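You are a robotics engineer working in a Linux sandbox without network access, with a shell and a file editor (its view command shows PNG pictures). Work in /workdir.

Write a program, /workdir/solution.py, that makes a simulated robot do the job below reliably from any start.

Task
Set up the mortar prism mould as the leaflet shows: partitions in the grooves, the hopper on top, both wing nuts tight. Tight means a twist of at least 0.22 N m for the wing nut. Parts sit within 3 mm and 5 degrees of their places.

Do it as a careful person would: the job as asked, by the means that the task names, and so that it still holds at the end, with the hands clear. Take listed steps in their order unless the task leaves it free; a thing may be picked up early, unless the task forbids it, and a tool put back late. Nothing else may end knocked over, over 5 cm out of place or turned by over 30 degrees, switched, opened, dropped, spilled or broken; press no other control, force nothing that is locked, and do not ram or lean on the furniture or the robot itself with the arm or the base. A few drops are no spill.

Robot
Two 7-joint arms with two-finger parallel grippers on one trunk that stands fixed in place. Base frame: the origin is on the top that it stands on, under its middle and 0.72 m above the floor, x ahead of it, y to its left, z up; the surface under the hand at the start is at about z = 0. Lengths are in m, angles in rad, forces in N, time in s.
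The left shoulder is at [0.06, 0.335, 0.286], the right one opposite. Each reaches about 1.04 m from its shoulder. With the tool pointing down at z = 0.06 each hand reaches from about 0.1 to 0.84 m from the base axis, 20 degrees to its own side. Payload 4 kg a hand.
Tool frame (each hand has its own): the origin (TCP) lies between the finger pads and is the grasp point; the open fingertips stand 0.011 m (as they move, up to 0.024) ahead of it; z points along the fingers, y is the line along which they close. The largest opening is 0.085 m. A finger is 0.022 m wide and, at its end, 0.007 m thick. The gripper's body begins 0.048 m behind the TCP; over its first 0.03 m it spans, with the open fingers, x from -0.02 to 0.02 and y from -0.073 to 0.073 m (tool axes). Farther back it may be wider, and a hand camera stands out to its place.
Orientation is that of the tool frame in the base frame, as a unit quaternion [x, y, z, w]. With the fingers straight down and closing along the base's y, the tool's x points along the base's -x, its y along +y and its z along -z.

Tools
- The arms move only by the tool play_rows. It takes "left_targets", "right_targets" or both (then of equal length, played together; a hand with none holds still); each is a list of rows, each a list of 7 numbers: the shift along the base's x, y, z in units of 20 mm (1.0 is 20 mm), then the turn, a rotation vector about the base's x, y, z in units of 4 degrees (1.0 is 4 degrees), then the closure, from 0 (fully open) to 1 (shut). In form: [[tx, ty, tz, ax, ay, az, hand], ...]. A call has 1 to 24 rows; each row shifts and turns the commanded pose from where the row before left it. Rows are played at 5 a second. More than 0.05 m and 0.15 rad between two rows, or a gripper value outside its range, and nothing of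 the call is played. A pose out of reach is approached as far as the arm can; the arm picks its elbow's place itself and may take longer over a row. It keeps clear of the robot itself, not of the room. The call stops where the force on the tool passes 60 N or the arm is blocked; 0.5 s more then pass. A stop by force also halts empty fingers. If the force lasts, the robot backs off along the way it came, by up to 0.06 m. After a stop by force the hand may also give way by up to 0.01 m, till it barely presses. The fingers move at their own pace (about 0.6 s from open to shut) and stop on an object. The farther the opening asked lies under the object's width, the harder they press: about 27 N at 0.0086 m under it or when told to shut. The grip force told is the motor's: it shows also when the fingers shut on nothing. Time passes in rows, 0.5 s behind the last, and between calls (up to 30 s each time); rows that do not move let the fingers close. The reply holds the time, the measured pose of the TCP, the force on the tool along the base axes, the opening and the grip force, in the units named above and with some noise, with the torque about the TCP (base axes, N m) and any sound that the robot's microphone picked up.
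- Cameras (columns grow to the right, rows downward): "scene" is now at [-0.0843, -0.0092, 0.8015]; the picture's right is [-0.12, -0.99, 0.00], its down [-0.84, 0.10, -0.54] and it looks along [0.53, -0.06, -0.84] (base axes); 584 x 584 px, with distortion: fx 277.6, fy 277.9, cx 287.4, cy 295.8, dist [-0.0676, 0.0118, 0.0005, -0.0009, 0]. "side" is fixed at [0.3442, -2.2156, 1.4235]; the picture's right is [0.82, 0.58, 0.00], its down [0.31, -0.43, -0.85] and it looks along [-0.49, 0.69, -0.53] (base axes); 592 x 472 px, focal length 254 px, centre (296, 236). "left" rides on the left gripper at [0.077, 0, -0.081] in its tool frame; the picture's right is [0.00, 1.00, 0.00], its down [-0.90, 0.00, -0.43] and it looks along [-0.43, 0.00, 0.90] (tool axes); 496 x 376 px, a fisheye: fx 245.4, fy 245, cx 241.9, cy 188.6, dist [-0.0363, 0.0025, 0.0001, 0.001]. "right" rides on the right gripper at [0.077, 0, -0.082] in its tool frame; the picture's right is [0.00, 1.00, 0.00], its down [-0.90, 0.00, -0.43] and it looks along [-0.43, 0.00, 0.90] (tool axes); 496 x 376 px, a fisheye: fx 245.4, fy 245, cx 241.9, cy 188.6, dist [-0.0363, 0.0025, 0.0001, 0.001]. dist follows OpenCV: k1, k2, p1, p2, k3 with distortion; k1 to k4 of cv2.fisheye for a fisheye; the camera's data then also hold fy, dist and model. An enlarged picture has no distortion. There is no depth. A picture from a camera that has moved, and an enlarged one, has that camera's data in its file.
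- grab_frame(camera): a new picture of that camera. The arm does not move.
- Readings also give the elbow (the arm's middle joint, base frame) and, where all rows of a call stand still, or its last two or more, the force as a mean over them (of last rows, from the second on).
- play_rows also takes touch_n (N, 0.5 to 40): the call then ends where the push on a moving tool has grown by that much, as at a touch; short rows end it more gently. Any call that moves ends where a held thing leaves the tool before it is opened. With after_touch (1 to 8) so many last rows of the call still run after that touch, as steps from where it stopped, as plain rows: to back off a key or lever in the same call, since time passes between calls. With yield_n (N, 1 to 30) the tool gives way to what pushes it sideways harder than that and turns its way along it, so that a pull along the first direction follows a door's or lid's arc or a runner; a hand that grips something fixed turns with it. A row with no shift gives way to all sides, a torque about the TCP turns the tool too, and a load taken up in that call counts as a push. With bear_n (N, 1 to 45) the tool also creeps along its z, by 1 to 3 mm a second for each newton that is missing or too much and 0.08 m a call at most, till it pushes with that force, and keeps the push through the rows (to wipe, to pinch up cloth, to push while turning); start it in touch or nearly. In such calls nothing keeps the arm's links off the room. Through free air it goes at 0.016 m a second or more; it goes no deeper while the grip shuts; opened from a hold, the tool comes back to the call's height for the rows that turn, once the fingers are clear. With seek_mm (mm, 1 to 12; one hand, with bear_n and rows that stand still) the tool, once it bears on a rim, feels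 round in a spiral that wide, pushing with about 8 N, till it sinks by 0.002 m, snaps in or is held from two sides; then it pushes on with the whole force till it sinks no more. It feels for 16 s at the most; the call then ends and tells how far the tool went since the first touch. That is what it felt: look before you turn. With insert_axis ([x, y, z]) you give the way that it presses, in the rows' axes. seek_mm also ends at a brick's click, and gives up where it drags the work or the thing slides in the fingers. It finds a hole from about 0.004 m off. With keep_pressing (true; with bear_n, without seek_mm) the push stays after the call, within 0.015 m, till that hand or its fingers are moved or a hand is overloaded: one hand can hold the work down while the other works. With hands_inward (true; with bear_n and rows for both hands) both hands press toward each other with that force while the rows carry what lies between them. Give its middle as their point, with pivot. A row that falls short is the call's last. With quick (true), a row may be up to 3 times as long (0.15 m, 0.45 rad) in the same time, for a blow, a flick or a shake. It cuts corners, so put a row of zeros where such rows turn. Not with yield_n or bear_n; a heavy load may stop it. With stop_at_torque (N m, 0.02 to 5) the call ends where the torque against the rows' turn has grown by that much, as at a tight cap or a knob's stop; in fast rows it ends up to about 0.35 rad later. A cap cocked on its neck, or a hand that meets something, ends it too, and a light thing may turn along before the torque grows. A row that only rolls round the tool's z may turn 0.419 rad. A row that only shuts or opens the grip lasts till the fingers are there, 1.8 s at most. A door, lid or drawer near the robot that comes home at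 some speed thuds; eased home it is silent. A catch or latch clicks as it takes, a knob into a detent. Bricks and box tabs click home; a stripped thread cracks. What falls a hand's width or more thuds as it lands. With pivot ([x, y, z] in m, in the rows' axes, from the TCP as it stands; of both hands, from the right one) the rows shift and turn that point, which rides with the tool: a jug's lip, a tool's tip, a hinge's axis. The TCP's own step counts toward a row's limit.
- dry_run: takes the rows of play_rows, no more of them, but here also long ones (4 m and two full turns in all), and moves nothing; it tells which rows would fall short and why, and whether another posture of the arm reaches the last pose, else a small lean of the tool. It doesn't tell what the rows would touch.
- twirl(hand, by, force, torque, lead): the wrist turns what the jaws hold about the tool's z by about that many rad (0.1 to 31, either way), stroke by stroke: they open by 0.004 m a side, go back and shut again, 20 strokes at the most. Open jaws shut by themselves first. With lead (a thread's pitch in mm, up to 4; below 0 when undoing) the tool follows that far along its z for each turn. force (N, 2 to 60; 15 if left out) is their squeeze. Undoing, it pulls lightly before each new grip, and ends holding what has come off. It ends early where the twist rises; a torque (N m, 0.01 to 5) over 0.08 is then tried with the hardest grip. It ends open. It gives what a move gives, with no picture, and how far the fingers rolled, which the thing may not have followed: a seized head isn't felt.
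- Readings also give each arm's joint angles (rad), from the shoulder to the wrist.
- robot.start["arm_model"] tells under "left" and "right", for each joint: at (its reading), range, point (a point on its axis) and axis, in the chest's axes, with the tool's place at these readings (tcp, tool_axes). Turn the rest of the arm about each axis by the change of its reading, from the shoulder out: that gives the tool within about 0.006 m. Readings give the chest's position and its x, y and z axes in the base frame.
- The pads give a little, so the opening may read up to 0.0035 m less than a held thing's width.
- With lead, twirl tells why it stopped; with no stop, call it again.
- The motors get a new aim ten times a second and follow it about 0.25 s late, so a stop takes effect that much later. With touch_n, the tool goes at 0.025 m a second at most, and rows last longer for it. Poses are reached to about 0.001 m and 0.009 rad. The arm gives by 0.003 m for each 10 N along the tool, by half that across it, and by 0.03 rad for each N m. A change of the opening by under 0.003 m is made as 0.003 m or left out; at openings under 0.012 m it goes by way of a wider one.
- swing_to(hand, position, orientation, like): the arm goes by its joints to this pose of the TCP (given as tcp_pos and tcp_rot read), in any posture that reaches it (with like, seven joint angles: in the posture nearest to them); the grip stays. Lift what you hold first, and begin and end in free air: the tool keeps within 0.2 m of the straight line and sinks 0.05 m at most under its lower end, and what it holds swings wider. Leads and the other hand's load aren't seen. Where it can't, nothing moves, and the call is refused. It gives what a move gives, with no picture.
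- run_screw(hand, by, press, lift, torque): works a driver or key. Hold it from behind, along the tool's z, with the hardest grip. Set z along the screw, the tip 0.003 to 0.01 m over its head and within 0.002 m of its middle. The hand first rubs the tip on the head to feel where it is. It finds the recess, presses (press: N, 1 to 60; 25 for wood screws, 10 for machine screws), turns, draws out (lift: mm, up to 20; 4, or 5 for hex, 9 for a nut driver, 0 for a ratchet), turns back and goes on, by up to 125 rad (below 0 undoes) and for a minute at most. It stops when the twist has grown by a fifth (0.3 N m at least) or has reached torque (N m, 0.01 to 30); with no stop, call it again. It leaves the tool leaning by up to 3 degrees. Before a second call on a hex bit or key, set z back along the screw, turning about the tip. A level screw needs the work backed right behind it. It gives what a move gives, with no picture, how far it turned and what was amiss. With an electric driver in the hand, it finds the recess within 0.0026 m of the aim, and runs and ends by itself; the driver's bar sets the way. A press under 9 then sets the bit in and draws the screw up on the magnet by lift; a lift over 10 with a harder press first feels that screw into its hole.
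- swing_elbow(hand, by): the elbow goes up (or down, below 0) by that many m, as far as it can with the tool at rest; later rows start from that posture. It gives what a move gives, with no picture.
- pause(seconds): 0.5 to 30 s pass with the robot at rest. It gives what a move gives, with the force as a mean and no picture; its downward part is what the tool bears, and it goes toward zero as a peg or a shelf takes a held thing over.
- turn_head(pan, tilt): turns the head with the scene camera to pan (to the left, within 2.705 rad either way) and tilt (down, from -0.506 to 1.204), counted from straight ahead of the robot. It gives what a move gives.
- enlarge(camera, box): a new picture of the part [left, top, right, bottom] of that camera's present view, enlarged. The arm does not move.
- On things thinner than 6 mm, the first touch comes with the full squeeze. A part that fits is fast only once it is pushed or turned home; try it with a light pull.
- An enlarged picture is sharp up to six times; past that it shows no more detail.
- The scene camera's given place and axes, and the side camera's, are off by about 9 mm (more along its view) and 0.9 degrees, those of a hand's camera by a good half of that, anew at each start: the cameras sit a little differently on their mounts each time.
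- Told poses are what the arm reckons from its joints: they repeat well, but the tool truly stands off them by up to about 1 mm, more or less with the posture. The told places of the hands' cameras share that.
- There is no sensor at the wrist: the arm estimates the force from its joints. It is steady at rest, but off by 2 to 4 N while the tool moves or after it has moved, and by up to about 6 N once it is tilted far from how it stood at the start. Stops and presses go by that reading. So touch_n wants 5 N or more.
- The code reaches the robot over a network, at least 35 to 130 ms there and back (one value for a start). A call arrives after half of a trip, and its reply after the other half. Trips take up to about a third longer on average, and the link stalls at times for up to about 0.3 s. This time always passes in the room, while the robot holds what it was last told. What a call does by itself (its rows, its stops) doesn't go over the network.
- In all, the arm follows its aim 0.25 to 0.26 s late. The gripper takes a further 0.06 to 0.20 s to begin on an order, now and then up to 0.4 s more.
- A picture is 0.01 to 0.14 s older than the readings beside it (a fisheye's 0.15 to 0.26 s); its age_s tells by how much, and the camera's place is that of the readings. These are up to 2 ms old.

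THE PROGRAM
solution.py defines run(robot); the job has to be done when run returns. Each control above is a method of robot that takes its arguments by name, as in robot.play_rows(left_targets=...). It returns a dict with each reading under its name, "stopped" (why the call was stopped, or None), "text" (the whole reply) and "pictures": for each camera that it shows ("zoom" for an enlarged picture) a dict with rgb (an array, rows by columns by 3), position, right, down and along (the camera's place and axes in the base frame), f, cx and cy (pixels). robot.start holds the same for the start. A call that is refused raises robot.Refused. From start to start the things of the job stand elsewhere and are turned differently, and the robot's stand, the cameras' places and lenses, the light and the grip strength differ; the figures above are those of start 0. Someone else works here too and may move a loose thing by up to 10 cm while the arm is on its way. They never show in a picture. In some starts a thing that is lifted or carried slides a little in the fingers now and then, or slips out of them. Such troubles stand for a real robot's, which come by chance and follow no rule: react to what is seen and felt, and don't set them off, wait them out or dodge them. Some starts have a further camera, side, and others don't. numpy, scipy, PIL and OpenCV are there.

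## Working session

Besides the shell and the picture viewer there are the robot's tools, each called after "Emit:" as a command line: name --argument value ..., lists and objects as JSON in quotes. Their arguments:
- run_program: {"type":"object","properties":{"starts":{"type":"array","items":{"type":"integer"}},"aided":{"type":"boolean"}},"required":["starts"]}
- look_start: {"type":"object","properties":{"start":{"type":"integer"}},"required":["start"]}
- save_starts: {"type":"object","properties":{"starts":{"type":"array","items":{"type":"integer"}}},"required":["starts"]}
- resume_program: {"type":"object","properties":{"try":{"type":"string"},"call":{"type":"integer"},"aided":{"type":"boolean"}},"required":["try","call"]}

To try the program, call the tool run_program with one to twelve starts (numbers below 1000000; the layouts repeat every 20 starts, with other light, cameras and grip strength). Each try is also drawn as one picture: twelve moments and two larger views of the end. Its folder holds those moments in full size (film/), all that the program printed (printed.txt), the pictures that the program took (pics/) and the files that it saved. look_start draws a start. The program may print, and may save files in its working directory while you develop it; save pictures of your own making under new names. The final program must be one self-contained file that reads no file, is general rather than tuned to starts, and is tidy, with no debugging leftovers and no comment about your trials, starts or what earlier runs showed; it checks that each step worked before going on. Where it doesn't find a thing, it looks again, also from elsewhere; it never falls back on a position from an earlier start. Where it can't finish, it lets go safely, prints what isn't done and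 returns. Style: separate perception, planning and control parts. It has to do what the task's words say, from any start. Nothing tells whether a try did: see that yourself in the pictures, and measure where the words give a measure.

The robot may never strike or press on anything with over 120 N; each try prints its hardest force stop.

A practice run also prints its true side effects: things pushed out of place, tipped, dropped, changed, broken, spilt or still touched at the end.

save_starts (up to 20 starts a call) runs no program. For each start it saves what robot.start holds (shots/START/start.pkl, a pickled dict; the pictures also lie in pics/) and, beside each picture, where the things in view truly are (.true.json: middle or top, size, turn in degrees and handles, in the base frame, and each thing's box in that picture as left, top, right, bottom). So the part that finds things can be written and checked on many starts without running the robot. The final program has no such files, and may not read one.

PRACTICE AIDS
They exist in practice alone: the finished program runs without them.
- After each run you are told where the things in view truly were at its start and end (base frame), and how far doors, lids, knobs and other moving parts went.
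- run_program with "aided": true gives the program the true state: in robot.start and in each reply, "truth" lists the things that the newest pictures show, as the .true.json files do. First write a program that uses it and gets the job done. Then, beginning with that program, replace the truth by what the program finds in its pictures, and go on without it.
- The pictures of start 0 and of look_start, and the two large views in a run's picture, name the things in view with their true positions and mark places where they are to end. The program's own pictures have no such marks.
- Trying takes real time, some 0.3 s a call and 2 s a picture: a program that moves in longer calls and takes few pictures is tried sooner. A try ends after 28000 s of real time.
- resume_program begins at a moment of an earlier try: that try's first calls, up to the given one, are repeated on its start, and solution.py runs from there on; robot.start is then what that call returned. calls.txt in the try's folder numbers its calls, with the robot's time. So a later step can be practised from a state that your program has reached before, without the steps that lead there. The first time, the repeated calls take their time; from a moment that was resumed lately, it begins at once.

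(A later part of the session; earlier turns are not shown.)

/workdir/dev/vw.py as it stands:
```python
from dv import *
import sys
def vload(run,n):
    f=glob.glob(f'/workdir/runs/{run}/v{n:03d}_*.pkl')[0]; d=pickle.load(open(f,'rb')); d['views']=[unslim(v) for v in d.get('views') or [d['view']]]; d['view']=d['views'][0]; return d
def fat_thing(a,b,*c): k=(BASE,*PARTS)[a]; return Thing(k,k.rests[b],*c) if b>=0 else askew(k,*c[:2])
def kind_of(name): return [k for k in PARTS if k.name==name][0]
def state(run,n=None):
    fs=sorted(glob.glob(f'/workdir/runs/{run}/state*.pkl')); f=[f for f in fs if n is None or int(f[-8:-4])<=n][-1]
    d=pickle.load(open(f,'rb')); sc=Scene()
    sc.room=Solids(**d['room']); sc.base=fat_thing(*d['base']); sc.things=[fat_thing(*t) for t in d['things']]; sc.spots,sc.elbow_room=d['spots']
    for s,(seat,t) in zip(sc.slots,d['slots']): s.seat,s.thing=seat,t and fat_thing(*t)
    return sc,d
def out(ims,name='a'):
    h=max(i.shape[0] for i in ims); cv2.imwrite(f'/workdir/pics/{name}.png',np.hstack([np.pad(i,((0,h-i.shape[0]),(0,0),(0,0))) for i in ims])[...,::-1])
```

```bash
cd /workdir/dev; cat src/h_parts.py; cat t14.py
```

```text
def colour_share(views, colour, points):
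    """For a two-dimensional array of points, the share of the views that show a colour there."""
    votes = np.zeros((*points.shape[:2], 2))
    for view in views:
        layers = np.dstack([getattr(view.colours, colour) & view.clear, view.clear]).astype(np.float32)
        steepness = (view.eye[2] - points[..., 2]) / np.linalg.norm(points - view.eye, axis=2)
        votes += steepness[..., None] ** 4 * sample(layers, view.project(points))
    return (votes[..., 0] / (votes[..., 1] + 0.02)).astype(np.float32)


class ColourSlice:
    """A slice through the room at some height over the ground, with each cell's share of a colour.

    The views agree only where a surface of that colour truly lies at that height.
    """

    STEP = 0.002

    def __init__(self, views, colour, height, base, solids):
        xs, ys = np.arange(-0.05, 0.8, self.STEP), np.arange(-0.8, 0.8, self.STEP)
        self.cells = np.stack(np.broadcast_arrays(xs[:, None], ys[None], height), axis=2)
        self.cells[..., 2] += ground_at(base, self.cells)
        self.share, self.base, self.solids = colour_share(views, colour, self.cells), base, solids

    def vacant(self, point):
        return within_reach(point) and self.solids.gaps(point[None] - 0.006 * Z).min() > 3 * MM

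    def bars(self, length, width, least=0.35):
        """Level frames of the bars of about that size, with x along them, the clearest first."""
        size = int(np.hypot(*self.share.shape))
        middle = np.array(self.share.shape[::-1]) / 2
        along, across = round(length / self.STEP) | 1, round(width / self.STEP) | 1
        flank, end = across // 2 + 4, along // 2 + 6
        peaks = []
        for angle in np.arange(0, 180, 3.0):
            M = cv2.getRotationMatrix2D(tuple(middle), angle, 1.0)
            M[:, 2] += size / 2 - middle
            turned = cv2.warpAffine(self.share, M, (size, size))
            strip, cap = cv2.blur(turned, (3, along)), cv2.blur(turned, (across, 5))
            score = (cv2.blur(turned, (across, along))
                     - 0.5 * (np.roll(strip, flank, axis=1) + np.roll(strip, -flank, axis=1))
                     - 0.1 * (np.roll(cap, end, axis=0) + np.roll(cap, -end, axis=0)))
            back = cv2.invertAffineTransform(M)
            for row, column in np.argwhere((score > least) & (score >= cv2.dilate(score, disc(3)))):
                y, x = back @ (column, row, 1) * self.STEP + self.cells[0, 0, [1, 0]]
                peaks.append((score[row, column], x, y, np.arctan2(back[0, 1], back[1, 1])))
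        frames, taken = [], Solids()
        spine = np.linspace(-0.45, 0.45, 31)[:, None] * length * X
        for _, x, y, yaw in sorted(peaks, reverse=True):
            frame = flat_pose(x, y, self.cells[0, 0, 2] + ground_at(self.base, (x, y, 0)), yaw)
            if self.vacant(frame[:3, 3]) and taken.gaps(apply(frame, spine)).min(initial=1) > 4 * MM:
                frames.append(frame)
                taken += box(-length / 2, length / 2, -width / 2, width / 2, -1, 1).at(frame)
        return frames


def nearest_views(views, place, count=4):
    """The views that show a place from nearest."""
    showing = [view for view in views if view.sees(place[None])[0]]
    return sorted(showing, key=lambda view: np.linalg.norm(view.eye - place))[:count]


def steel_at_top(views, plate):
    """The share of steel along the long and the short sides of a plate's top face: just inside, and just outside."""
    hx, hy, hz = np.abs(plate.rest.shape.points).max(axis=0)
    xs, ys = np.linspace(4 * MM - hx, hx - 4 * MM, 40), np.linspace(2.5 * MM - hy, hy - 2.5 * MM, 40)
    sides = [lattice(xs[::2], [-hy - out, hy + out], [hz]) for out in (-2 * MM, 2.5 * MM)]
    ends = [lattice([-hx - out, hx + out], ys[::2], [hz]) for out in (-3 * MM, 4 * MM)]
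    return colour_share(views, "steel", apply(plate.frame, sides + ends)).mean(axis=1)


def still_there(views, plate):
    """Whether steel shows where the top face of a level plate was seen before."""
    return plate.rest.name != "askew" and steel_at_top(nearest_views(views, plate.place), plate)[0] > 0.45


def plate_guesses(frame, lying, ground):
    """Every way in which a plate could make a bar at that frame."""
    return [Thing(kind, rest, flat_pose(*frame[:2, 3], ground + rest.height, yaw_of(frame) + yaw), 0, ground)
            for kind in (PARTITION, END_PLATE) for rest in kind.rests if rest.name == lying
            for yaw in np.arange(0, rest.period - 1, np.pi)]


def find_level_plates(views, base, fixed):
    groups, plates = [], []
    for lying, height, width in (("upright", PLATE_HEIGHT + 2.5 * MM, 0.009), ("flat", 0.012, 0.037)):
        bars = ColourSlice(views, "steel", height, base, fixed).bars(0.166, width)
        groups += [plate_guesses(frame, lying, ground_at(base, frame[:3, 3])) for frame in bars]
    for rivals in groups:
        others = fixed + union(other[0].solids for other in groups if other is not rivals)
        near = nearest_views(views, rivals[0].place)
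        fits = [rival.fitted(near, 0.006, others) for rival in rivals]
        for fit in fits:
            fit.score = (fit.score + steel_at_top(near, fit) @ (0.5, -0.5, 0.5, -0.5)) / 2
        plates.append(max(fits, key=lambda fit: fit.score))
    return plates


def best_fit(views, rivals, reach, others):
    """Fit the likelier of the silhouette matches to the edges, and keep the best by both measures."""
    rivals = sorted(rivals, key=lambda rival: -rival.score)
    rivals = [rival for rival in rivals[:5] if rival.score > rivals[0].score - 0.12]
    fits = [rival.fitted(views, reach, others) for rival in rivals]
    for fit, rival in zip(fits, rivals):
        fit.score = (2 * fit.score + rival.score) / 3
    return max(fits, key=lambda fit: fit.score, default=None)


def find_coloured(views, kind, base, others, ground=None):
    """The hoppers, sleeves or nuts that at least two views agree on; on the bench or base plate, or at a given height."""
    sightings = [poses for view in views for poses in find_by_colour(view, kind, ground, base) if poses[0].score > 0.5]
    sightings = [poses for poses in sightings if others.gaps(poses[0].place[None] + 0.01 * Z).min() > 3 * MM]
    sightings.sort(key=lambda poses: -poses[0].score)
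    size, found = np.abs(kind.shape.points[:, :2]).max(), []
    while sightings and len(found) < kind.count + 3:
        first = sightings[0][0]
        agreeing = [poses for poses in sightings if distance(poses[0].frame, first.frame) < 0.4 * size + 0.007]
        sightings = [poses for poses in sightings if distance(poses[0].frame, first.frame) > size + 0.007]
        if len(agreeing) > 1:
            rivals = [thing for poses in agreeing[:2] for thing in poses[:3]]
            found.append(best_fit(nearest_views(views, first.place), rivals, 0.003 + 0.03 * size, others))
    return found


def apart(things):
    """The things without those that are poorer sightings of another."""
    return [thing for thing in things
            if not any(other.score > thing.score and distance(other.frame, thing.frame) < 0.018 for other in things)]


def find_parts(views, base, fixed, wanted, mishaps, unmoved):
    """The loose parts. Of look-alikes, those near the base plate are taken to be its own."""

    def likeliest(found):
        def merit(thing):
            return thing.score - max(distance(thing.frame, base.frame) - 0.5, 0)

        found = sorted((thing for thing in found if merit(thing) > 0.48), key=merit, reverse=True)
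        return [thing for kind in PARTS for thing in [t for t in found if t.kind is kind][:wanted[kind] + 1]]

    plates = wanted[END_PLATE] + wanted[PARTITION]
    found = find_plates(views, base, fixed, plates, mishaps, unmoved) if plates else []
    things = likeliest(plate if wanted[plate.kind] else askew(PARTITION, plate.pose, plate.score) for plate in found)
    for kind in (HOPPER, SLEEVE, NUT):
        others = fixed + union(thing.solids for thing in things)
        found = find_coloured(views, kind, base, others) if wanted[kind] else []
        if kind is HOPPER and wanted[kind] and mishaps and all(thing.score < SURE for thing in found):
            found += filter(None, [find_fallen_hopper(views, others)])
        if kind in SMALL_PARTS and mishaps and sum(thing.score > SURE for thing in found) < wanted[kind]:
            found = apart(found + [thing for ground in LEDGES for thing in find_coloured(views, kind, base, others, ground)
                                   if on_ledge(views, thing, base, others)])
        things += likeliest(found)[:wanted[kind]]
    return things


def recognise_plate(views, thing, others):
    """A plate as close views show it. It may be of the other kind, lean, or have been pushed along."""
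    def best_of(rivals):
        fits = [rival.fitted(views, 0.01, others).fitted(views, 0.003, others) for rival in rivals]
        return max(fits, key=lambda fit: fit.score + 0.03 * (fit.kind is thing.kind) - 0.08 * (fit.rest.name == "askew"))

    def level(plate):
        return plate_guesses(plate.frame, "upright" if abs(plate.pose[2, 2]) > 0.7 else "flat", plate.ground)

    def in_any_way(plate):
        turns = (PARTITION, np.eye(4)), (END_PLATE, np.eye(4)), (END_PLATE, HALF_TURN)
        found = best_of([plate] + level(plate))
        if found.score < CERTAIN or found.rest.name == "askew":
            found = best_of([found] + [askew(kind, found.pose @ S @ turn(X, lean * DEG)) for kind, S in turns for lean in (0, -15, 15)])
        return best_of([found] + level(found)) if found.rest.name == "askew" else found

    found = in_any_way(thing)
    if found.score < CERTAIN:
        pushed = best_of(Thing(thing.kind, thing.rest, thing.frame @ shift(along * MM), 0, thing.ground) for along in range(-60, 61, 12))
        found = max(found, in_any_way(pushed), key=lambda fit: fit.score - distance(fit.frame, thing.frame))
    return found


def recognise(views, thing, others):
    """A thing as close views show it, or None if it is not about where it was."""
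    kind, frame = thing.kind, thing.frame
    if kind in THICKNESS:
        found = recognise_plate(views, thing, others)
    elif kind is HOPPER:
        found = thing.fitted(views, 0.01, others).fitted(views, 0.003, others)
    else:
        near = [poses for poses in find_by_colour(views[-1], kind, thing.ground) if distance(poses[0].frame, frame) < 0.03]
        rivals = min(near, key=lambda poses: distance(poses[0].frame, frame), default=[])
        fits = filter(None, [best_fit(views, rivals, 0.002, others), thing.fitted(views, 0.004, others)])
        found = max((fit.fitted(views, 0.001, others) for fit in fits), key=lambda fit: fit.score)
    return found if found.score > 0.5 else None


def fit_held(views, kind, guess, tool, others, jolted=False):
    """The fit of a part in the jaws, where it may have slid down or swung between the pads.

    A partition is seen edge on, which tells little of its swing; unless jolted, it is taken to be as it was grasped.
    """
    across = tool[:3, 1]
    level = unit(np.cross(across, Z))
    pads = pose(guess[:3, 3], np.c_[level, across, np.cross(level, across)])
    in_pads = inverse(pads) @ guess
    shape = Group([(kind.shape, in_pads)])
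    swings = jolted or kind is not PARTITION
    sideways = 3 * MM if jolted or kind in (END_PLATE, HOPPER) else MM
    sigma = [sideways, MM, 4 * MM, 0.012, 0.1 if swings else 0.002, 0.05 if kind is NUT else 0.012]
    starts = [lifted(pads, -sunk * MM) for sunk in (0, 4, 8, 12)]
    if kind is NUT and tilt_of(guess) < 0.2:
        starts += [start @ turn(Z, yaw * DEG) for start in starts for yaw in (-22, 22)]
        sigma[5] = 0.3
    fits = [fit_shape(views, shape, start, sigma, 0.002, others, prior=pads) for start in starts]
    if jolted or swings and max(fit.support for fit in fits) < 0.75:
        starts = [lifted(pads, -sunk * MM) @ turn(Y, angle * DEG) for angle in (-5, 5, -10, 10, -15, 15) for sunk in (-4, 0, 5)]
        fits += [fit_shape(views, shape, start, sigma, 0.003, others, prior=pads) for start in starts]
    best = max(fits, key=lambda fit: fit.support * min(fit.count / (0.7 * fits[0].count + 1), 1) - 4 * distance(fit.pose, pads))
    best = fit_shape(views, shape, best.pose, sigma, 0.0015, others, prior=pads)
    best.pose = best.pose @ in_pads
    return best


def fit_offered(view, kind, guess, others):
    """The fit of a plate that the other hand holds out by its edges; it may have slid or rolled there."""
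    sigma = [5 * MM, 4 * MM, 3 * MM, 0.15, 0.03, 0.06]
    starts = [lifted(guess, -sunk * MM) @ turn(X, roll * DEG) for sunk in (0, 5) for roll in (0, -15, 15, -30, 30)]
    fits = [fit_shape([view], kind.shape, start, sigma, 0.004, others, prior=guess) for start in starts]
    return max(fits, key=lambda fit: fit.support - 0.2 * angle_between(fit.pose, guess))


def fit_mould(views, scene, guess, kind):
    """The frame of the base plate, by what shows of that which guides a kind of part: the grooves, or the pins and studs."""
    sigma = [MM, MM, 0.5 * MM, 0.002, 0.002, 0.005]
    shape = scene.mould() if kind is PARTITION else BASE.shape
    screens = union(thing.solids for thing in scene.assembled()[1:] if kind is not PARTITION)
    fit = fit_shape(views, shape, guess, sigma, 0.002, screens.at(guess @ inverse(scene.base.frame)))
    return fit.pose if fit.support > 0.4 else guess


def misfit(kind, part, seat):
    """How far a part is from its seat: in place, and in turn. A nut may be anywhere along its thread."""
    if kind is NUT:
        seat = lifted(seat, np.clip(part[2, 3] - seat[2, 3], -NUT_TRAVEL, 0))
    if kind in SMALL_PARTS:
        return distance(part, seat), min(tilt_of(part), np.pi - tilt_of(part))
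    return distance(part, seat), min(angle_between(part @ S, seat) for S in symmetries(kind, flips=True))


def beside_grooves(views, scene, frame, partition):
    """How far a partition's worse end is beside its groove. The end plates have play, so they are fitted anew."""
    views, move = [view.hiding(PARTITION.shape.solids.at(partition)) for view in views], frame @ inverse(scene.base.frame)
    ends, offsets = apply(partition, lattice([-PARTITION_SIZE[0] / 2, PARTITION_SIZE[0] / 2], [0], [PLATE_HEIGHT / 2])), []
    for plate in (slot.thing for slot in scene.steps[0]):
        others = union(thing.solids.at(move) for thing in scene.assembled() if thing is not plate)
        fit = fit_shape(views, END_PLATE.shape, move @ plate.pose, [MM, MM, 0.3 * MM, 0.01, 0.002, 0.005], 0.002, others)
        end = min(apply(inverse(fit.pose), ends), key=lambda end: abs(end[1]))
        offsets.append(np.abs(end[0] - GROOVES).min())
    say('  beside',np.round(np.array(offsets)*1e3,1))
    return max(offsets)


def find_seated(views, scene, frame, slot, guesses):
    """The part that sits right in a slot, or None; and its pose for these views' arm, whose `frame` of the base plate is given."""
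    kind = slot.kind
    frame = fit_mould([view.hiding(kind.shape.solids.at(guesses[0])) for view in views], scene, frame, kind)
    back, others = scene.base.frame @ inverse(frame), scene.mould().solids.at(frame)
    sigma = [1.5 * MM, 1.5 * MM, MM, 0.01, 0.01, 0.2 if kind is NUT else 0.01]
    fit = max((fit_shape(views, kind.shape, guess, sigma, 0.003, others) for guess in guesses), key=lambda fit: fit.support)
    thing = standing(kind, back @ fit.pose)
    off, turned = misfit(kind, thing.pose, scene.seat(slot))
    say('  seated?', kind.name, round(fit.support, 2), fit.count)
    seated = (fit.support > 0.65 and off < 3.5 * MM and turned < 3 * DEG
              and (kind is not PARTITION or beside_grooves(views, scene, frame, fit.pose) < 1.9 * MM))
    return thing if seated else None, fit.pose
from vw import *
def load_go(f):
    d=pickle.load(open(f,'rb')); st=start(int(f.split('start')[1].split('/')[0])%20)
    chest = pose(st["chest position"], np.array(st["chest axes"]).T)
    K=Kinematics(st['arm_model'][d['side']],chest)
    return d,K,Router(K,Solids(**d['solids']),Spheres(**d['other']),Spheres(**d['hand']))
if __name__=='__main__':
  for f in sys.argv[1:]:
    d,K,R=load_go('/workdir/runs/'+f)
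    r=R.best_route(d['q'],d['pose'],d['goals'],d['then'])
    print(f,d['side'],d['q'].round(1),d['pose'][:3,3].round(3),r and (len(r.before),len(r.after)))
    q=d['q']
    for T,q2 in (r.swings if r else ()):
        sw=np.linspace(q,q2,30); tools=K.forward(sw)[0]
        stray=np.linalg.norm(tools[:,:3,3]-np.linspace(tools[0,:3,3],tools[-1,:3,3],30),axis=1).max()
        print('   ->',T[:3,3].round(3),q2.round(1),'stray %.3f sink %.3f tilt %.0f %.0f %.0f margin %.2f'%(stray,tools[[0,-1],2,3].min()-tools[:,2,3].min(),*np.arccos(-np.array([tools[0,2,2],tools[:,2,2].max(),tools[-1,2,2]]))/DEG,K.margin(q2[None])[0]),'gap %.3f'%R.link_gap(sw).min()); q=q2
```

```bash
cd /workdir/dev; cat src/r_scene.py; cat hooks.py | head -150
```

```text
# ======================================================================
# Planning: the scene, the leaflet's steps, and ways to hold each part
# ======================================================================

BENCH = box(-1, 2, -2, 2, -1, 0)
HALF_TURN = turn(Z, np.pi)
TIPPING_TILT = 33 * DEG


class Slot:
    """A part's place in the base plate's frame. From `depth` above it the part can touch the mould."""

    def __init__(self, kind, seat, depth):
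        self.kind, self.seat, self.depth = kind, seat, depth
        self.thing, self.tight = None, False

    @property
    def done(self):
        return bool(self.thing) and (self.tight or self.kind is not NUT)

    @property
    def gap(self):
        """How far a nut on its stud is above its sleeve."""
        return self.thing.pose[2, 3] - SLEEVE_TOP


def leaflet_steps():
    plates, rim = BASE_TOP + PLATE_HEIGHT / 2, BASE_TOP + PLATE_HEIGHT
    ears = rim + EAR_THICKNESS
    return [[Slot(END_PLATE, turn(Z, yaw) @ shift(0, -PIN_Y, plates), PIN_TOP - BASE_TOP) for yaw in (0, np.pi)],
            [Slot(PARTITION, flat_pose(x, 0, plates, np.pi / 2), PLATE_HEIGHT) for x in GROOVES],
            [Slot(HOPPER, flat_pose(0, 0, rim, np.pi / 2), STUD_TOP - rim)],
            [Slot(SLEEVE, shift(0, y, ears + SLEEVE_HEIGHT / 2), STUD_TOP - ears) for y in (-STUD_Y, STUD_Y)],
            [Slot(NUT, shift(0, y, STUD_TOP - 4 * MM), 4 * MM) for y in (-STUD_Y, STUD_Y)]]


class Scene:
    """What is known of the room, the base plate, the loose parts and those set in their slots."""

    def __init__(self):
        self.walls, self.room, self.base, self.things = {}, Solids(), None, []
        self.steps, self.failures, self.mishaps = leaflet_steps(), [], []
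        self.spots, self.elbow_room = np.empty((0, 3)), np.empty(0)

    @property
    def slots(self):
        return [slot for step in self.steps for slot in step]

    def map_room(self, bench, margin):
        """Take the walls and leaflets from a map of the bench. A wall that it does not show stays where it was seen."""
        self.walls.update(bench.walls())
        walls = union(self.walls.values())
        self.room = (walls + bench.leaflets(walls)).grown(margin)

    def vacant(self, kind):
        return [slot for slot in self.slots if slot.kind is kind and not slot.thing]

    def open_slots(self):
        """The unfinished slots of the leaflet's first unfinished step."""
        return next(filter(None, ([slot for slot in step if not slot.done] for step in self.steps)), [])

    def assembled(self):
        return [self.base] + [slot.thing for slot in self.slots if slot.thing]

    def wanted(self):
        return {kind: len(self.vacant(kind)) for kind in PARTS}

    def fixed(self):
        return self.room + union(thing.solids for thing in self.assembled())

    def obstacles(self, without=None):
        return self.fixed() + union(thing.solids for thing in self.things if thing is not without)

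    def mould(self):
        """All that is assembled, as one shape in the base plate's frame."""
        back = inverse(self.base.frame)
        return Group([(thing.kind.shape, back @ thing.pose) for thing in self.assembled()])

    def seat(self, slot):
        """Where the slot's part has to go. Partitions follow the end plates, which have play on their pins."""
        seat = self.base.frame @ slot.seat
        if slot.kind is PARTITION:
            ends = []
            for plate in (other.thing for other in self.steps[0]):
                grooves = apply(plate.pose, [(x, 0, 0) for x in GROOVES])
                ends.append(grooves[np.linalg.norm(grooves - seat[:3, 3], axis=1).argmin()])
            way = ends[1] - ends[0]
            seat = flat_pose(*np.mean(ends, axis=0)[:2], seat[2, 3], np.arctan2(way[1], way[0]))
        return seat

    def way_round(self, start, end):
        """Places to pass between two others, so that a small part is not carried over the mould's open cells."""
        cells = box(-0.1, 0.1, -0.105, 0.105, -1, 1).at(self.base.frame)
        corners = apply(self.base.frame, lattice([-0.125, 0.125], [-0.135, 0.135], [0]))
        ways = [np.array([start, *via, end]) * (1, 1, 0) for count in range(3) for via in itertools.permutations(corners, count)]
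        ways = [way for way in ways if not any(cells.hide(b[None], a)[0] for a, b in zip(way, way[1:]))]
        return min(ways, key=lambda way: np.linalg.norm(np.diff(way, axis=0), axis=1).sum(), default=[])[1:-1]

    def bare_round(self, points):
        """How far the bare bench top reaches round the points, at the least."""
        nearest = np.linalg.norm(self.spots[:, None, :2] - points[::1 + len(points) // 40, :2], axis=2).argmin(axis=0)
        return self.elbow_room[nearest].min()

    def bareness(self, place):
        """How far the bare bench top reaches round the spots near a place, on average."""
        return self.elbow_room[np.linalg.norm(self.spots[:, :2] - place[:2], axis=1) < 0.06].mean()

    def replace(self, thing, other=None):
        self.things = [t for t in self.things if t is not thing] + [other] * bool(other)

    def supposing(self, thing, other):
        """This scene with one loose thing put in another's stead."""
        scene = copy.copy(self)
        scene.replace(thing, other)
        return scene

    def when_due(self, kind):
        """This scene as it will be when the turn of that kind of part has come."""
        scene = copy.copy(self)
        scene.steps = [[copy.copy(slot) for slot in step] for step in self.steps]
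        for slot in itertools.takewhile(lambda slot: slot.kind is not kind, scene.slots):
            slot.thing = slot.thing or standing(slot.kind, scene.seat(slot))
            scene.things = [thing for thing in scene.things if thing.kind is not slot.kind]
        return scene


def standing(kind, part):
    """The thing for an upright part at that pose."""
    rest = kind.rests[0]
    frame = part @ inverse(rest.lay)
    return Thing(kind, rest, frame, 1.0, frame[2, 3] - rest.height)


def symmetries(kind, flips=False):
    """The turns that leave a part looking the same; with `flips`, also those that stand it on its head."""
    count = {END_PLATE: 1, SLEEVE: 12}.get(kind, 2)
    turns = [turn(Z, 2 * np.pi * i / count) for i in range(count)]
    return turns + [S @ turn(Y, np.pi) for S in turns if flips and kind not in (HOPPER, NUT)]


class Grip:
    """A way to hold a part. `contact` is the middle of the pads' touch, with the tool's axes, in the part's frame.

    The pads cover the length `bite` of the part, and `width` of it lies between them. Where the hand cannot
    set the part down upright, `tipped` stands it on its rim, so near upright that it rights itself when let go.
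    """

    def __init__(self, contact, bite, width, cost=0.0, rolls=(0,)):
        self.contact, self.bite, self.width, self.cost, self.rolls = contact, bite, width, cost, rolls
        self.tool, self.tipped = self.rolled(0), None

    @property
    def across(self):
        """Whether the jaws close along the part's z, as on the edges of a plate."""
        return bool(abs(self.contact[2, 1]) > 0.7)

    def rolled(self, roll):
        """The tool's pose; with a roll about the part's x, the closing jaws tip the part to suit them."""
        centre = pose(self.contact[:3, 3])
        tip = shift(0, 0, self.bite / 2 - tip_ahead(self.width))
        return centre @ turn(X, roll) @ inverse(centre) @ self.contact @ tip


def from_above(x, top, bite, width, pitch, cost, rolls=(0,)):
    contact = shift(x, 0, top - bite / 2 * np.cos(pitch)) @ DOWN @ turn(Y, pitch)
    return Grip(contact, bite, width, cost + abs(pitch) / (30 * DEG), rolls)


def grips_for(kind):
    """The grips in which a part can be set into the mould."""
    pitches = np.array([0, -12, 12, -25, 25, -35, 35]) * DEG
    if kind is HOPPER:
        return [from_above(x, HOPPER_HEIGHT, 0.018, 0.056, pitch, 120 * abs(x))
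                for x in (0, -0.015, 0.015, -0.03, 0.03) for pitch in pitches[:5]]
    if kind is SLEEVE:
        return [from_above(0, SLEEVE_HEIGHT / 2, bite, 2 * SLEEVE_RADIUS, pitch, 200 * (0.016 - bite))
                for bite in (0.016, 0.010) for pitch in (*pitches, -50 * DEG, 50 * DEG)]
    if kind is NUT:
        return [from_above(0, HUB_HEIGHT, 0.010, 2 * HUB_RADIUS, 0, 0)]
    rolls = np.array([0, -10, 10, -18, 18, -26, 26, -34, 34, -42, 42]) * DEG
    aside, dear = (0.012, 120) if kind is PARTITION else (0.019, 300)
    grips = [from_above(x, PLATE_HEIGHT / 2, bite, THICKNESS[kind], pitch, dear * abs(x) + 120 * (0.02 - bite), rolls)
             for x in (0, -aside, aside) for bite in (0.020, 0.014) for pitch in pitches]
    turned = [Grip(HALF_TURN @ grip.contact, grip.bite, grip.width, grip.cost, rolls) for grip in grips]
    return grips + turned * (kind is END_PLATE)


def edge_grips(kind):
    """Grips for a plate that lies on a face: across its whole width, with the tool rolled against it if need be."""
    half_thick, half_wide, grips = THICKNESS[kind] / 2, PLATE_HEIGHT / 2, []
    for x, pitch, roll, bite, face in itertools.product(
            (0.016, -0.016, 0, 0.03, -0.03), np.array([0, -12, 12]) * DEG, np.array([0, -3, 3, -6, 6, -15, 15, -28, 28]) * DEG,
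            (2 * half_thick - 1.5 * MM, 6 * MM, 4 * MM), (np.eye(4), HALF_TURN)[:1 + (kind is END_PLATE)]):
        sine, cosine = abs(np.sin(roll)), np.cos(roll)
        contact = (face @ turn(X, -np.pi / 2) @ shift(x) @ DOWN @ turn(X, roll) @ turn(Y, pitch)
                   @ shift(0, 0, half_wide * sine - half_thick * cosine + bite / 2))
        cost = 60 * abs(abs(x) - 0.016) + 4 * abs(pitch) + 6 * abs(roll) + 500 * (2 * half_thick - bite)
        grips.append(Grip(contact, bite, 2 * (half_wide * cosine + half_thick * sine), cost))
    return grips


def end_grips(kind):
    """Deep grips near the ends of a standing plate, where a pull has leverage."""
    return [from_above(x, PLATE_HEIGHT / 2, 0.024, THICKNESS[kind], pitch * DEG, 60 * (0.072 - abs(x)))
            for x in (0.072, -0.072, 0.055, -0.055, 0.04, -0.04) for pitch in (0, -12, 12, -25, 25, -35, 35)]


def taking_grips(kind):
    """Grips on the faces of a plate that the other hand holds out, off its middle to make room for both."""
    return [from_above(x, PLATE_HEIGHT / 2, 0.018, THICKNESS[kind], pitch * DEG, 120 * abs(x))
            for x in np.arange(-0.04, 0.041, 0.0025) for pitch in (0, -12, 12)]


def tipping_grips(kind):
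    """Grips for a small part on its side: on the rims of its end faces or, for a sleeve, across its barrel."""
    length, radius, middle = (HUB_HEIGHT, HUB_RADIUS, HUB_HEIGHT / 2) if kind is NUT else (SLEEVE_HEIGHT, SLEEVE_RADIUS, 0)
    axis, grips = shift(0, 0, middle) @ turn(X, np.pi / 2), []
    bite, rolls = 4 * MM, np.array([0, -8, 8, -16, 16])[:3 if kind is NUT else 5] * DEG
    for pitch in (0, -10, 10, -25, 25):
        off_the_wing = 4 * MM * np.sign(pitch) * (kind is NUT)
        contact = axis @ turn(Y, pitch * DEG) @ shift(off_the_wing, 0, bite / 2 - radius)
        grips += [Grip(contact @ side, bite, length, abs(pitch) / 20 + (kind is SLEEVE), rolls) for side in (np.eye(4), HALF_TURN)]
    for lean in (12, 0, 22) * (kind is SLEEVE):
        contact = shift(0, 0, 0.003) @ turn(Y, (90 - lean) * DEG) @ DOWN @ shift(0, 0, -0.001)
        grips += [Grip(contact @ side, 0.010, 2 * radius, abs(lean - 12) / 30, rolls) for side in (np.eye(4), HALF_TURN)]
    for grip in grips:
        out = -grip.tool[:3, 2]
        level = unit(out * (1, 1, 0))
        rim = pose((middle - length / 2) * Z - radius * level)
        grip.tipped = rim @ turn(np.cross(level, Z), TIPPING_TILT - np.arcsin(out[2])) @ inverse(rim)
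    return grips


class Pinch(Grip):
    """A grip in which a small part is only fetched out of a tight place, and laid down as it lay."""


@functools.cache
def pinches(kind):
    """Pinches from all sides: on a sleeve's barrel or end faces; on a nut's hub, both its wing tips or one wing."""
    if kind is SLEEVE:
        sites = [(shift(0, 0, z), 2 * SLEEVE_RADIUS, 0) for z in (0, 0.008)] + [(shift(0.007) @ ON_SIDE, SLEEVE_HEIGHT, 0)]
    else:
        sites = [(shift(0, 0, HUB_HEIGHT / 2) @ turn(Z, yaw), 2 * HUB_RADIUS, 0) for yaw in (0, -0.5, 0.5)]
        sites += [(shift(0, 0, 0.019) @ turn(Z, np.pi / 2), NUT_SPAN, 0.5), (shift(0.0172, 0, 0.0175), WING_THICKNESS, 0.5),
                  (shift(0, 0.006, HUB_HEIGHT / 2) @ ON_SIDE, HUB_HEIGHT, 0)]
    grips = [Pinch(site @ turn(Y, angle * DEG) @ side @ shift(aside), bite, width, cost + 100 * (abs(aside) + 0.01 - bite))
             for (site, width, cost), angle, side, aside, bite in itertools.product(
                 sites, range(0, 360, 15), (np.eye(4), HALF_TURN), (0, -0.007, 0.007), (0.01, 0.005))]
    return [grip for grip in grips if body_gap(kind.shape.solids, gripper_spheres(grip.width + 3 * MM), [grip.tool])[0] > -0.2 * MM]


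import pickle, time, traceback
STRICT=False; LIMIT=1900
np.set_printoptions(precision=4,suppress=True,linewidth=200)
def six(T): return np.r_[T[:3,3]*1000,Rotation.from_matrix(T[:3,:3]).as_rotvec()/DEG].round(1)
LOG=open('log.txt','w'); NOW={'t':0,'n':0,'p':0}
def say(*a): print('%4d p%d %.0fs'%(NOW['n'],NOW['p'],NOW['t']),*a,file=LOG,flush=True)
def truth(link,name,near=None):
    if 'truth' in link.robot.start:
        t=[x for x in link.call('grab_frame',camera='scene')['truth'] if name in x['name']]
        if near is not None: t=sorted(t,key=lambda x:np.linalg.norm(x['centre']-near[:3,3]))[:1]
        say('     truth',[(x['centre'],x['yaw'],x.get('tilt')) for x in t],'' if near is None else near[:3,3])
_call=Link.call
def call(self,name,**k):
    NOW['n']+=1
    if NOW['t']>LIMIT: raise RuntimeError('time')
    r=_call(self,name,**k); NOW['t']=r.get('time_s',NOW['t']); NOW['p']+=name in('grab_frame','enlarge')
    NOW.setdefault('truth',{}).update({(NOW['p'],i):x for i,x in enumerate(r.get('truth') or [])} if name=='grab_frame' else {})
    extra=[l[:130] for l in r.get('text','').split('\n') if l and not l.startswith(('left','right','chest','head','time_s','picture')) and 'as much as was asked' not in l and not l.startswith(('hardest press','stops so far'))]
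    if extra and name not in('grab_frame','enlarge'): say('  !',name,*extra)
    return r
Link.call=call
def slim(v): return dict(rgb=v.rgb,told=v.told,f=v.f,centre=v.centre,model=v.model,dist=v.dist,blinds=(v.blinds.poses,v.blinds.halves,v.blinds.rounds),arms=(v.arms.centres,v.arms.radii),error=v.mount.error,mount=id(v.mount),tint=v.mount.bench_colour)
def slim_thing(t): return ((BASE,*PARTS).index(t.kind),*((t.kind.rests.index(t.rest),t.frame) if t.rest in t.kind.rests else (-1,t.pose)),t.score,t.ground)
def fat_thing(a,b,*c): k=(BASE,*PARTS)[a]; return Thing(k,k.rests[b],*c) if b>=0 else askew(k,*c[:2])
def keep(name,views,**k): pickle.dump(dict(views=[slim(v) for v in views],**k),open('v%03d_%s.pkl'%(NOW['p'],name),'wb'))
def wrap_fn(owner,name,after):
    f=owner[name] if isinstance(owner,dict) else getattr(owner,name)
    def g(*a,**k):
        r=f(*a,**k); after(r,*a); return r
    owner.__setitem__(name,g) if isinstance(owner,dict) else setattr(owner,name,g)
def th(t): return t and '%s %s (%.4f %.4f %.4f) %.0f s%.2f'%(t.kind.name,t.rest.name,*t.place,yaw_of(t.frame)/DEG,t.score)
def desc(p):
    if not p: return 'NONE'
    if not p.grip: return 'SHOVE %s %s lean%.0f c%.1f'%(p.arm.side,((p.place.tool-p.pick.tool)[:2,3]*1e3).round(),tilt_of(p.pick.tool@DOWN)/DEG,p.cost)
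    g=p.grip; return ('PINCH%.0f '%(g.width*1e3))*isinstance(g,Pinch)+'%s %s pitch%.0f roll%.0f bite%.0f open%.0f c%.1f'%(p.arm.side,'-> '+th(p.result) if p.result else 'slot' if p.place else 'edges',np.arcsin(g.contact[0,2])/DEG,np.arcsin(p.pick.tool[2,1])/DEG,g.bite*1e3,p.pick.opening*1e3,p.cost)
wrap_fn(Arm,'swing',lambda r,a,T,q: say('  swing',a.side,a.pose[:3,3],a.joints.round(1)))
PRED={}; TRAILS=open('trails.pkl','wb')
def predicted(router,arm,route=None):
    if route is not None: PRED['q']=None if route.swings else router.trace(arm.joints[None],route.before)[0][0,-1]
    elif PRED['q'] is not None:
        e=arm.kinematics.forward(np.array([PRED['q'],arm.joints]))[1][:,3]
        if np.linalg.norm(e[0]-e[1])>0.03: say('   elbow off',e[1]-e[0],PRED['q'].round(2),arm.joints.round(2))
_rows=Arm.rows_to
def rows_to(self,poses):
    pickle.dump((self.side,self.joints,self.pose,np.array(poses)),TRAILS); TRAILS.flush(); return _rows(self,poses)
Arm.rows_to=rows_to
wrap_fn(Cell,'calibrate',lambda r,c,a: say('cal',six(a.base_frame),round(c.scene.base.score,2),six(a.mount.error)))
def _parts(r,views,base,fixed,wanted,mishaps,unmoved):
    say('survey','; '.join(th(t) for t in r)); pickle.dump(dict(truth=NOW.get('truth'),views=[slim(v) for v in views],base=base.frame,fixed=fixed.__dict__,mishaps=mishaps,unmoved=[slim_thing(t) for t in unmoved],wanted=[wanted[k] for k in PARTS]),open('survey%03d.pkl'%NOW['p'],'wb'))
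wrap_fn(globals(),'find_parts',_parts)
def _rec(r,view,thing,others): say(' see',th(r),'was',six(inverse(thing.frame)@r.frame) if r else th(thing)); keep('see',view,thing=slim_thing(thing),others=others.__dict__)
wrap_fn(globals(),'recognise',_rec)
def _held(r,view,kind,guess,tool,others,*a): say('  held',six(inverse(guess)@r.pose),round(r.support,2),r.count); keep('held',view,kind=kind.name,guess=guess,tool=tool,others=others.__dict__)
wrap_fn(globals(),'fit_held',_held)
def _off(r,view,kind,guess,others): say('  offered',six(inverse(guess)@r.pose),round(r.support,2),r.count); keep('offer',[view],kind=kind.name,guess=guess,others=others.__dict__)
wrap_fn(globals(),'fit_offered',_off)
wrap_fn(globals(),'fit_mould',lambda r,view,scene,guess,o: say('  mould',six(inverse(guess)@r),'FAILED'*(r is guess)))
wrap_fn(Fitter,'line_up',lambda r,*a: say('PLAN',desc(r)))
wrap_fn(Fitter,'close_on',lambda r,f,a,*p: say('  grasp w=%.4f'%a.opening,a.reading('grasp_force')))
wrap_fn(Arm,'set_opening',lambda r,a,o: TRACE and say('  open',o,a.opening))
TRACE=False
wrap_fn(Fitter,'lower_into',lambda r,f,arm,slot,goal,o: say('  lowered',six(inverse(r)@arm.part),arm.force))
def self_link(arm): return arm.link
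wrap_fn(globals(),'find_seated',lambda r,views,scene,frame,slot,g: keep('seated%d'%scene.slots.index(slot),views,frame=frame,guesses=g))
_misfit=misfit
def misfit(kind,part,seat):
    r=_misfit(kind,part,seat); say('  misfit',kind.name,(part[:3,3]-seat[:3,3])*1e3,'%.1f'%(r[1]/DEG)); return r
def checkpoint(f):
    sc=f.scene
    pickle.dump(dict(room=sc.room.__dict__,base=slim_thing(sc.base),things=[slim_thing(t) for t in sc.things],slots=[(s.seat,s.thing and slim_thing(s.thing)) for s in sc.slots],spots=(sc.spots,sc.elbow_room),arms=[(a.mount.error,a.base_frame,a.parked_body.__dict__) for a in f.arms],n=NOW['n']),open('state%04d.pkl'%NOW['n'],'wb'))
def restore(f,path):
    d=pickle.load(open(path,'rb')); sc=f.scene
    sc.room=Solids(**d['room']); sc.base=fat_thing(*d['base']); sc.things=[fat_thing(*t) for t in d['things']]; sc.spots,sc.elbow_room=d['spots']; NOW['n']=d['n']
    for s,(seat,t) in zip(sc.slots,d['slots']): s.seat,s.thing=seat,t and fat_thing(*t)
    for a,(e,b,pb) in zip(f.arms,d['arms']): a.mount.error,a.base_frame,a.parked_body=e,b,Spheres(**pb)
_go=Cell.go
def go(self,arm,goals,then=()):
    try: _go(self,arm,goals,then)
    except Setback:
        pickle.dump(dict(side=arm.side,q=arm.joints,pose=arm.pose,goals=goals,then=then,solids=(BENCH+self.scene.obstacles()).__dict__,other=arm.other.body().__dict__,hand=arm.hand().__dict__),open('go%04d.pkl'%NOW['n'],'wb')); raise
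Cell.go=go
_move=Job.move
def move(self,*a): checkpoint(self.fitter); say('----'); _move(self,*a)
Job.move=move
_run=run
def run(robot):
    try:
        for c in ('left','right','scene'):
            if c not in robot.start.setdefault('pictures',{}): robot.start['pictures'][c]=robot.grab_frame(camera=c)['pictures'][c]
        _run(robot); say('END')
    except Exception: say(traceback.format_exc())
```

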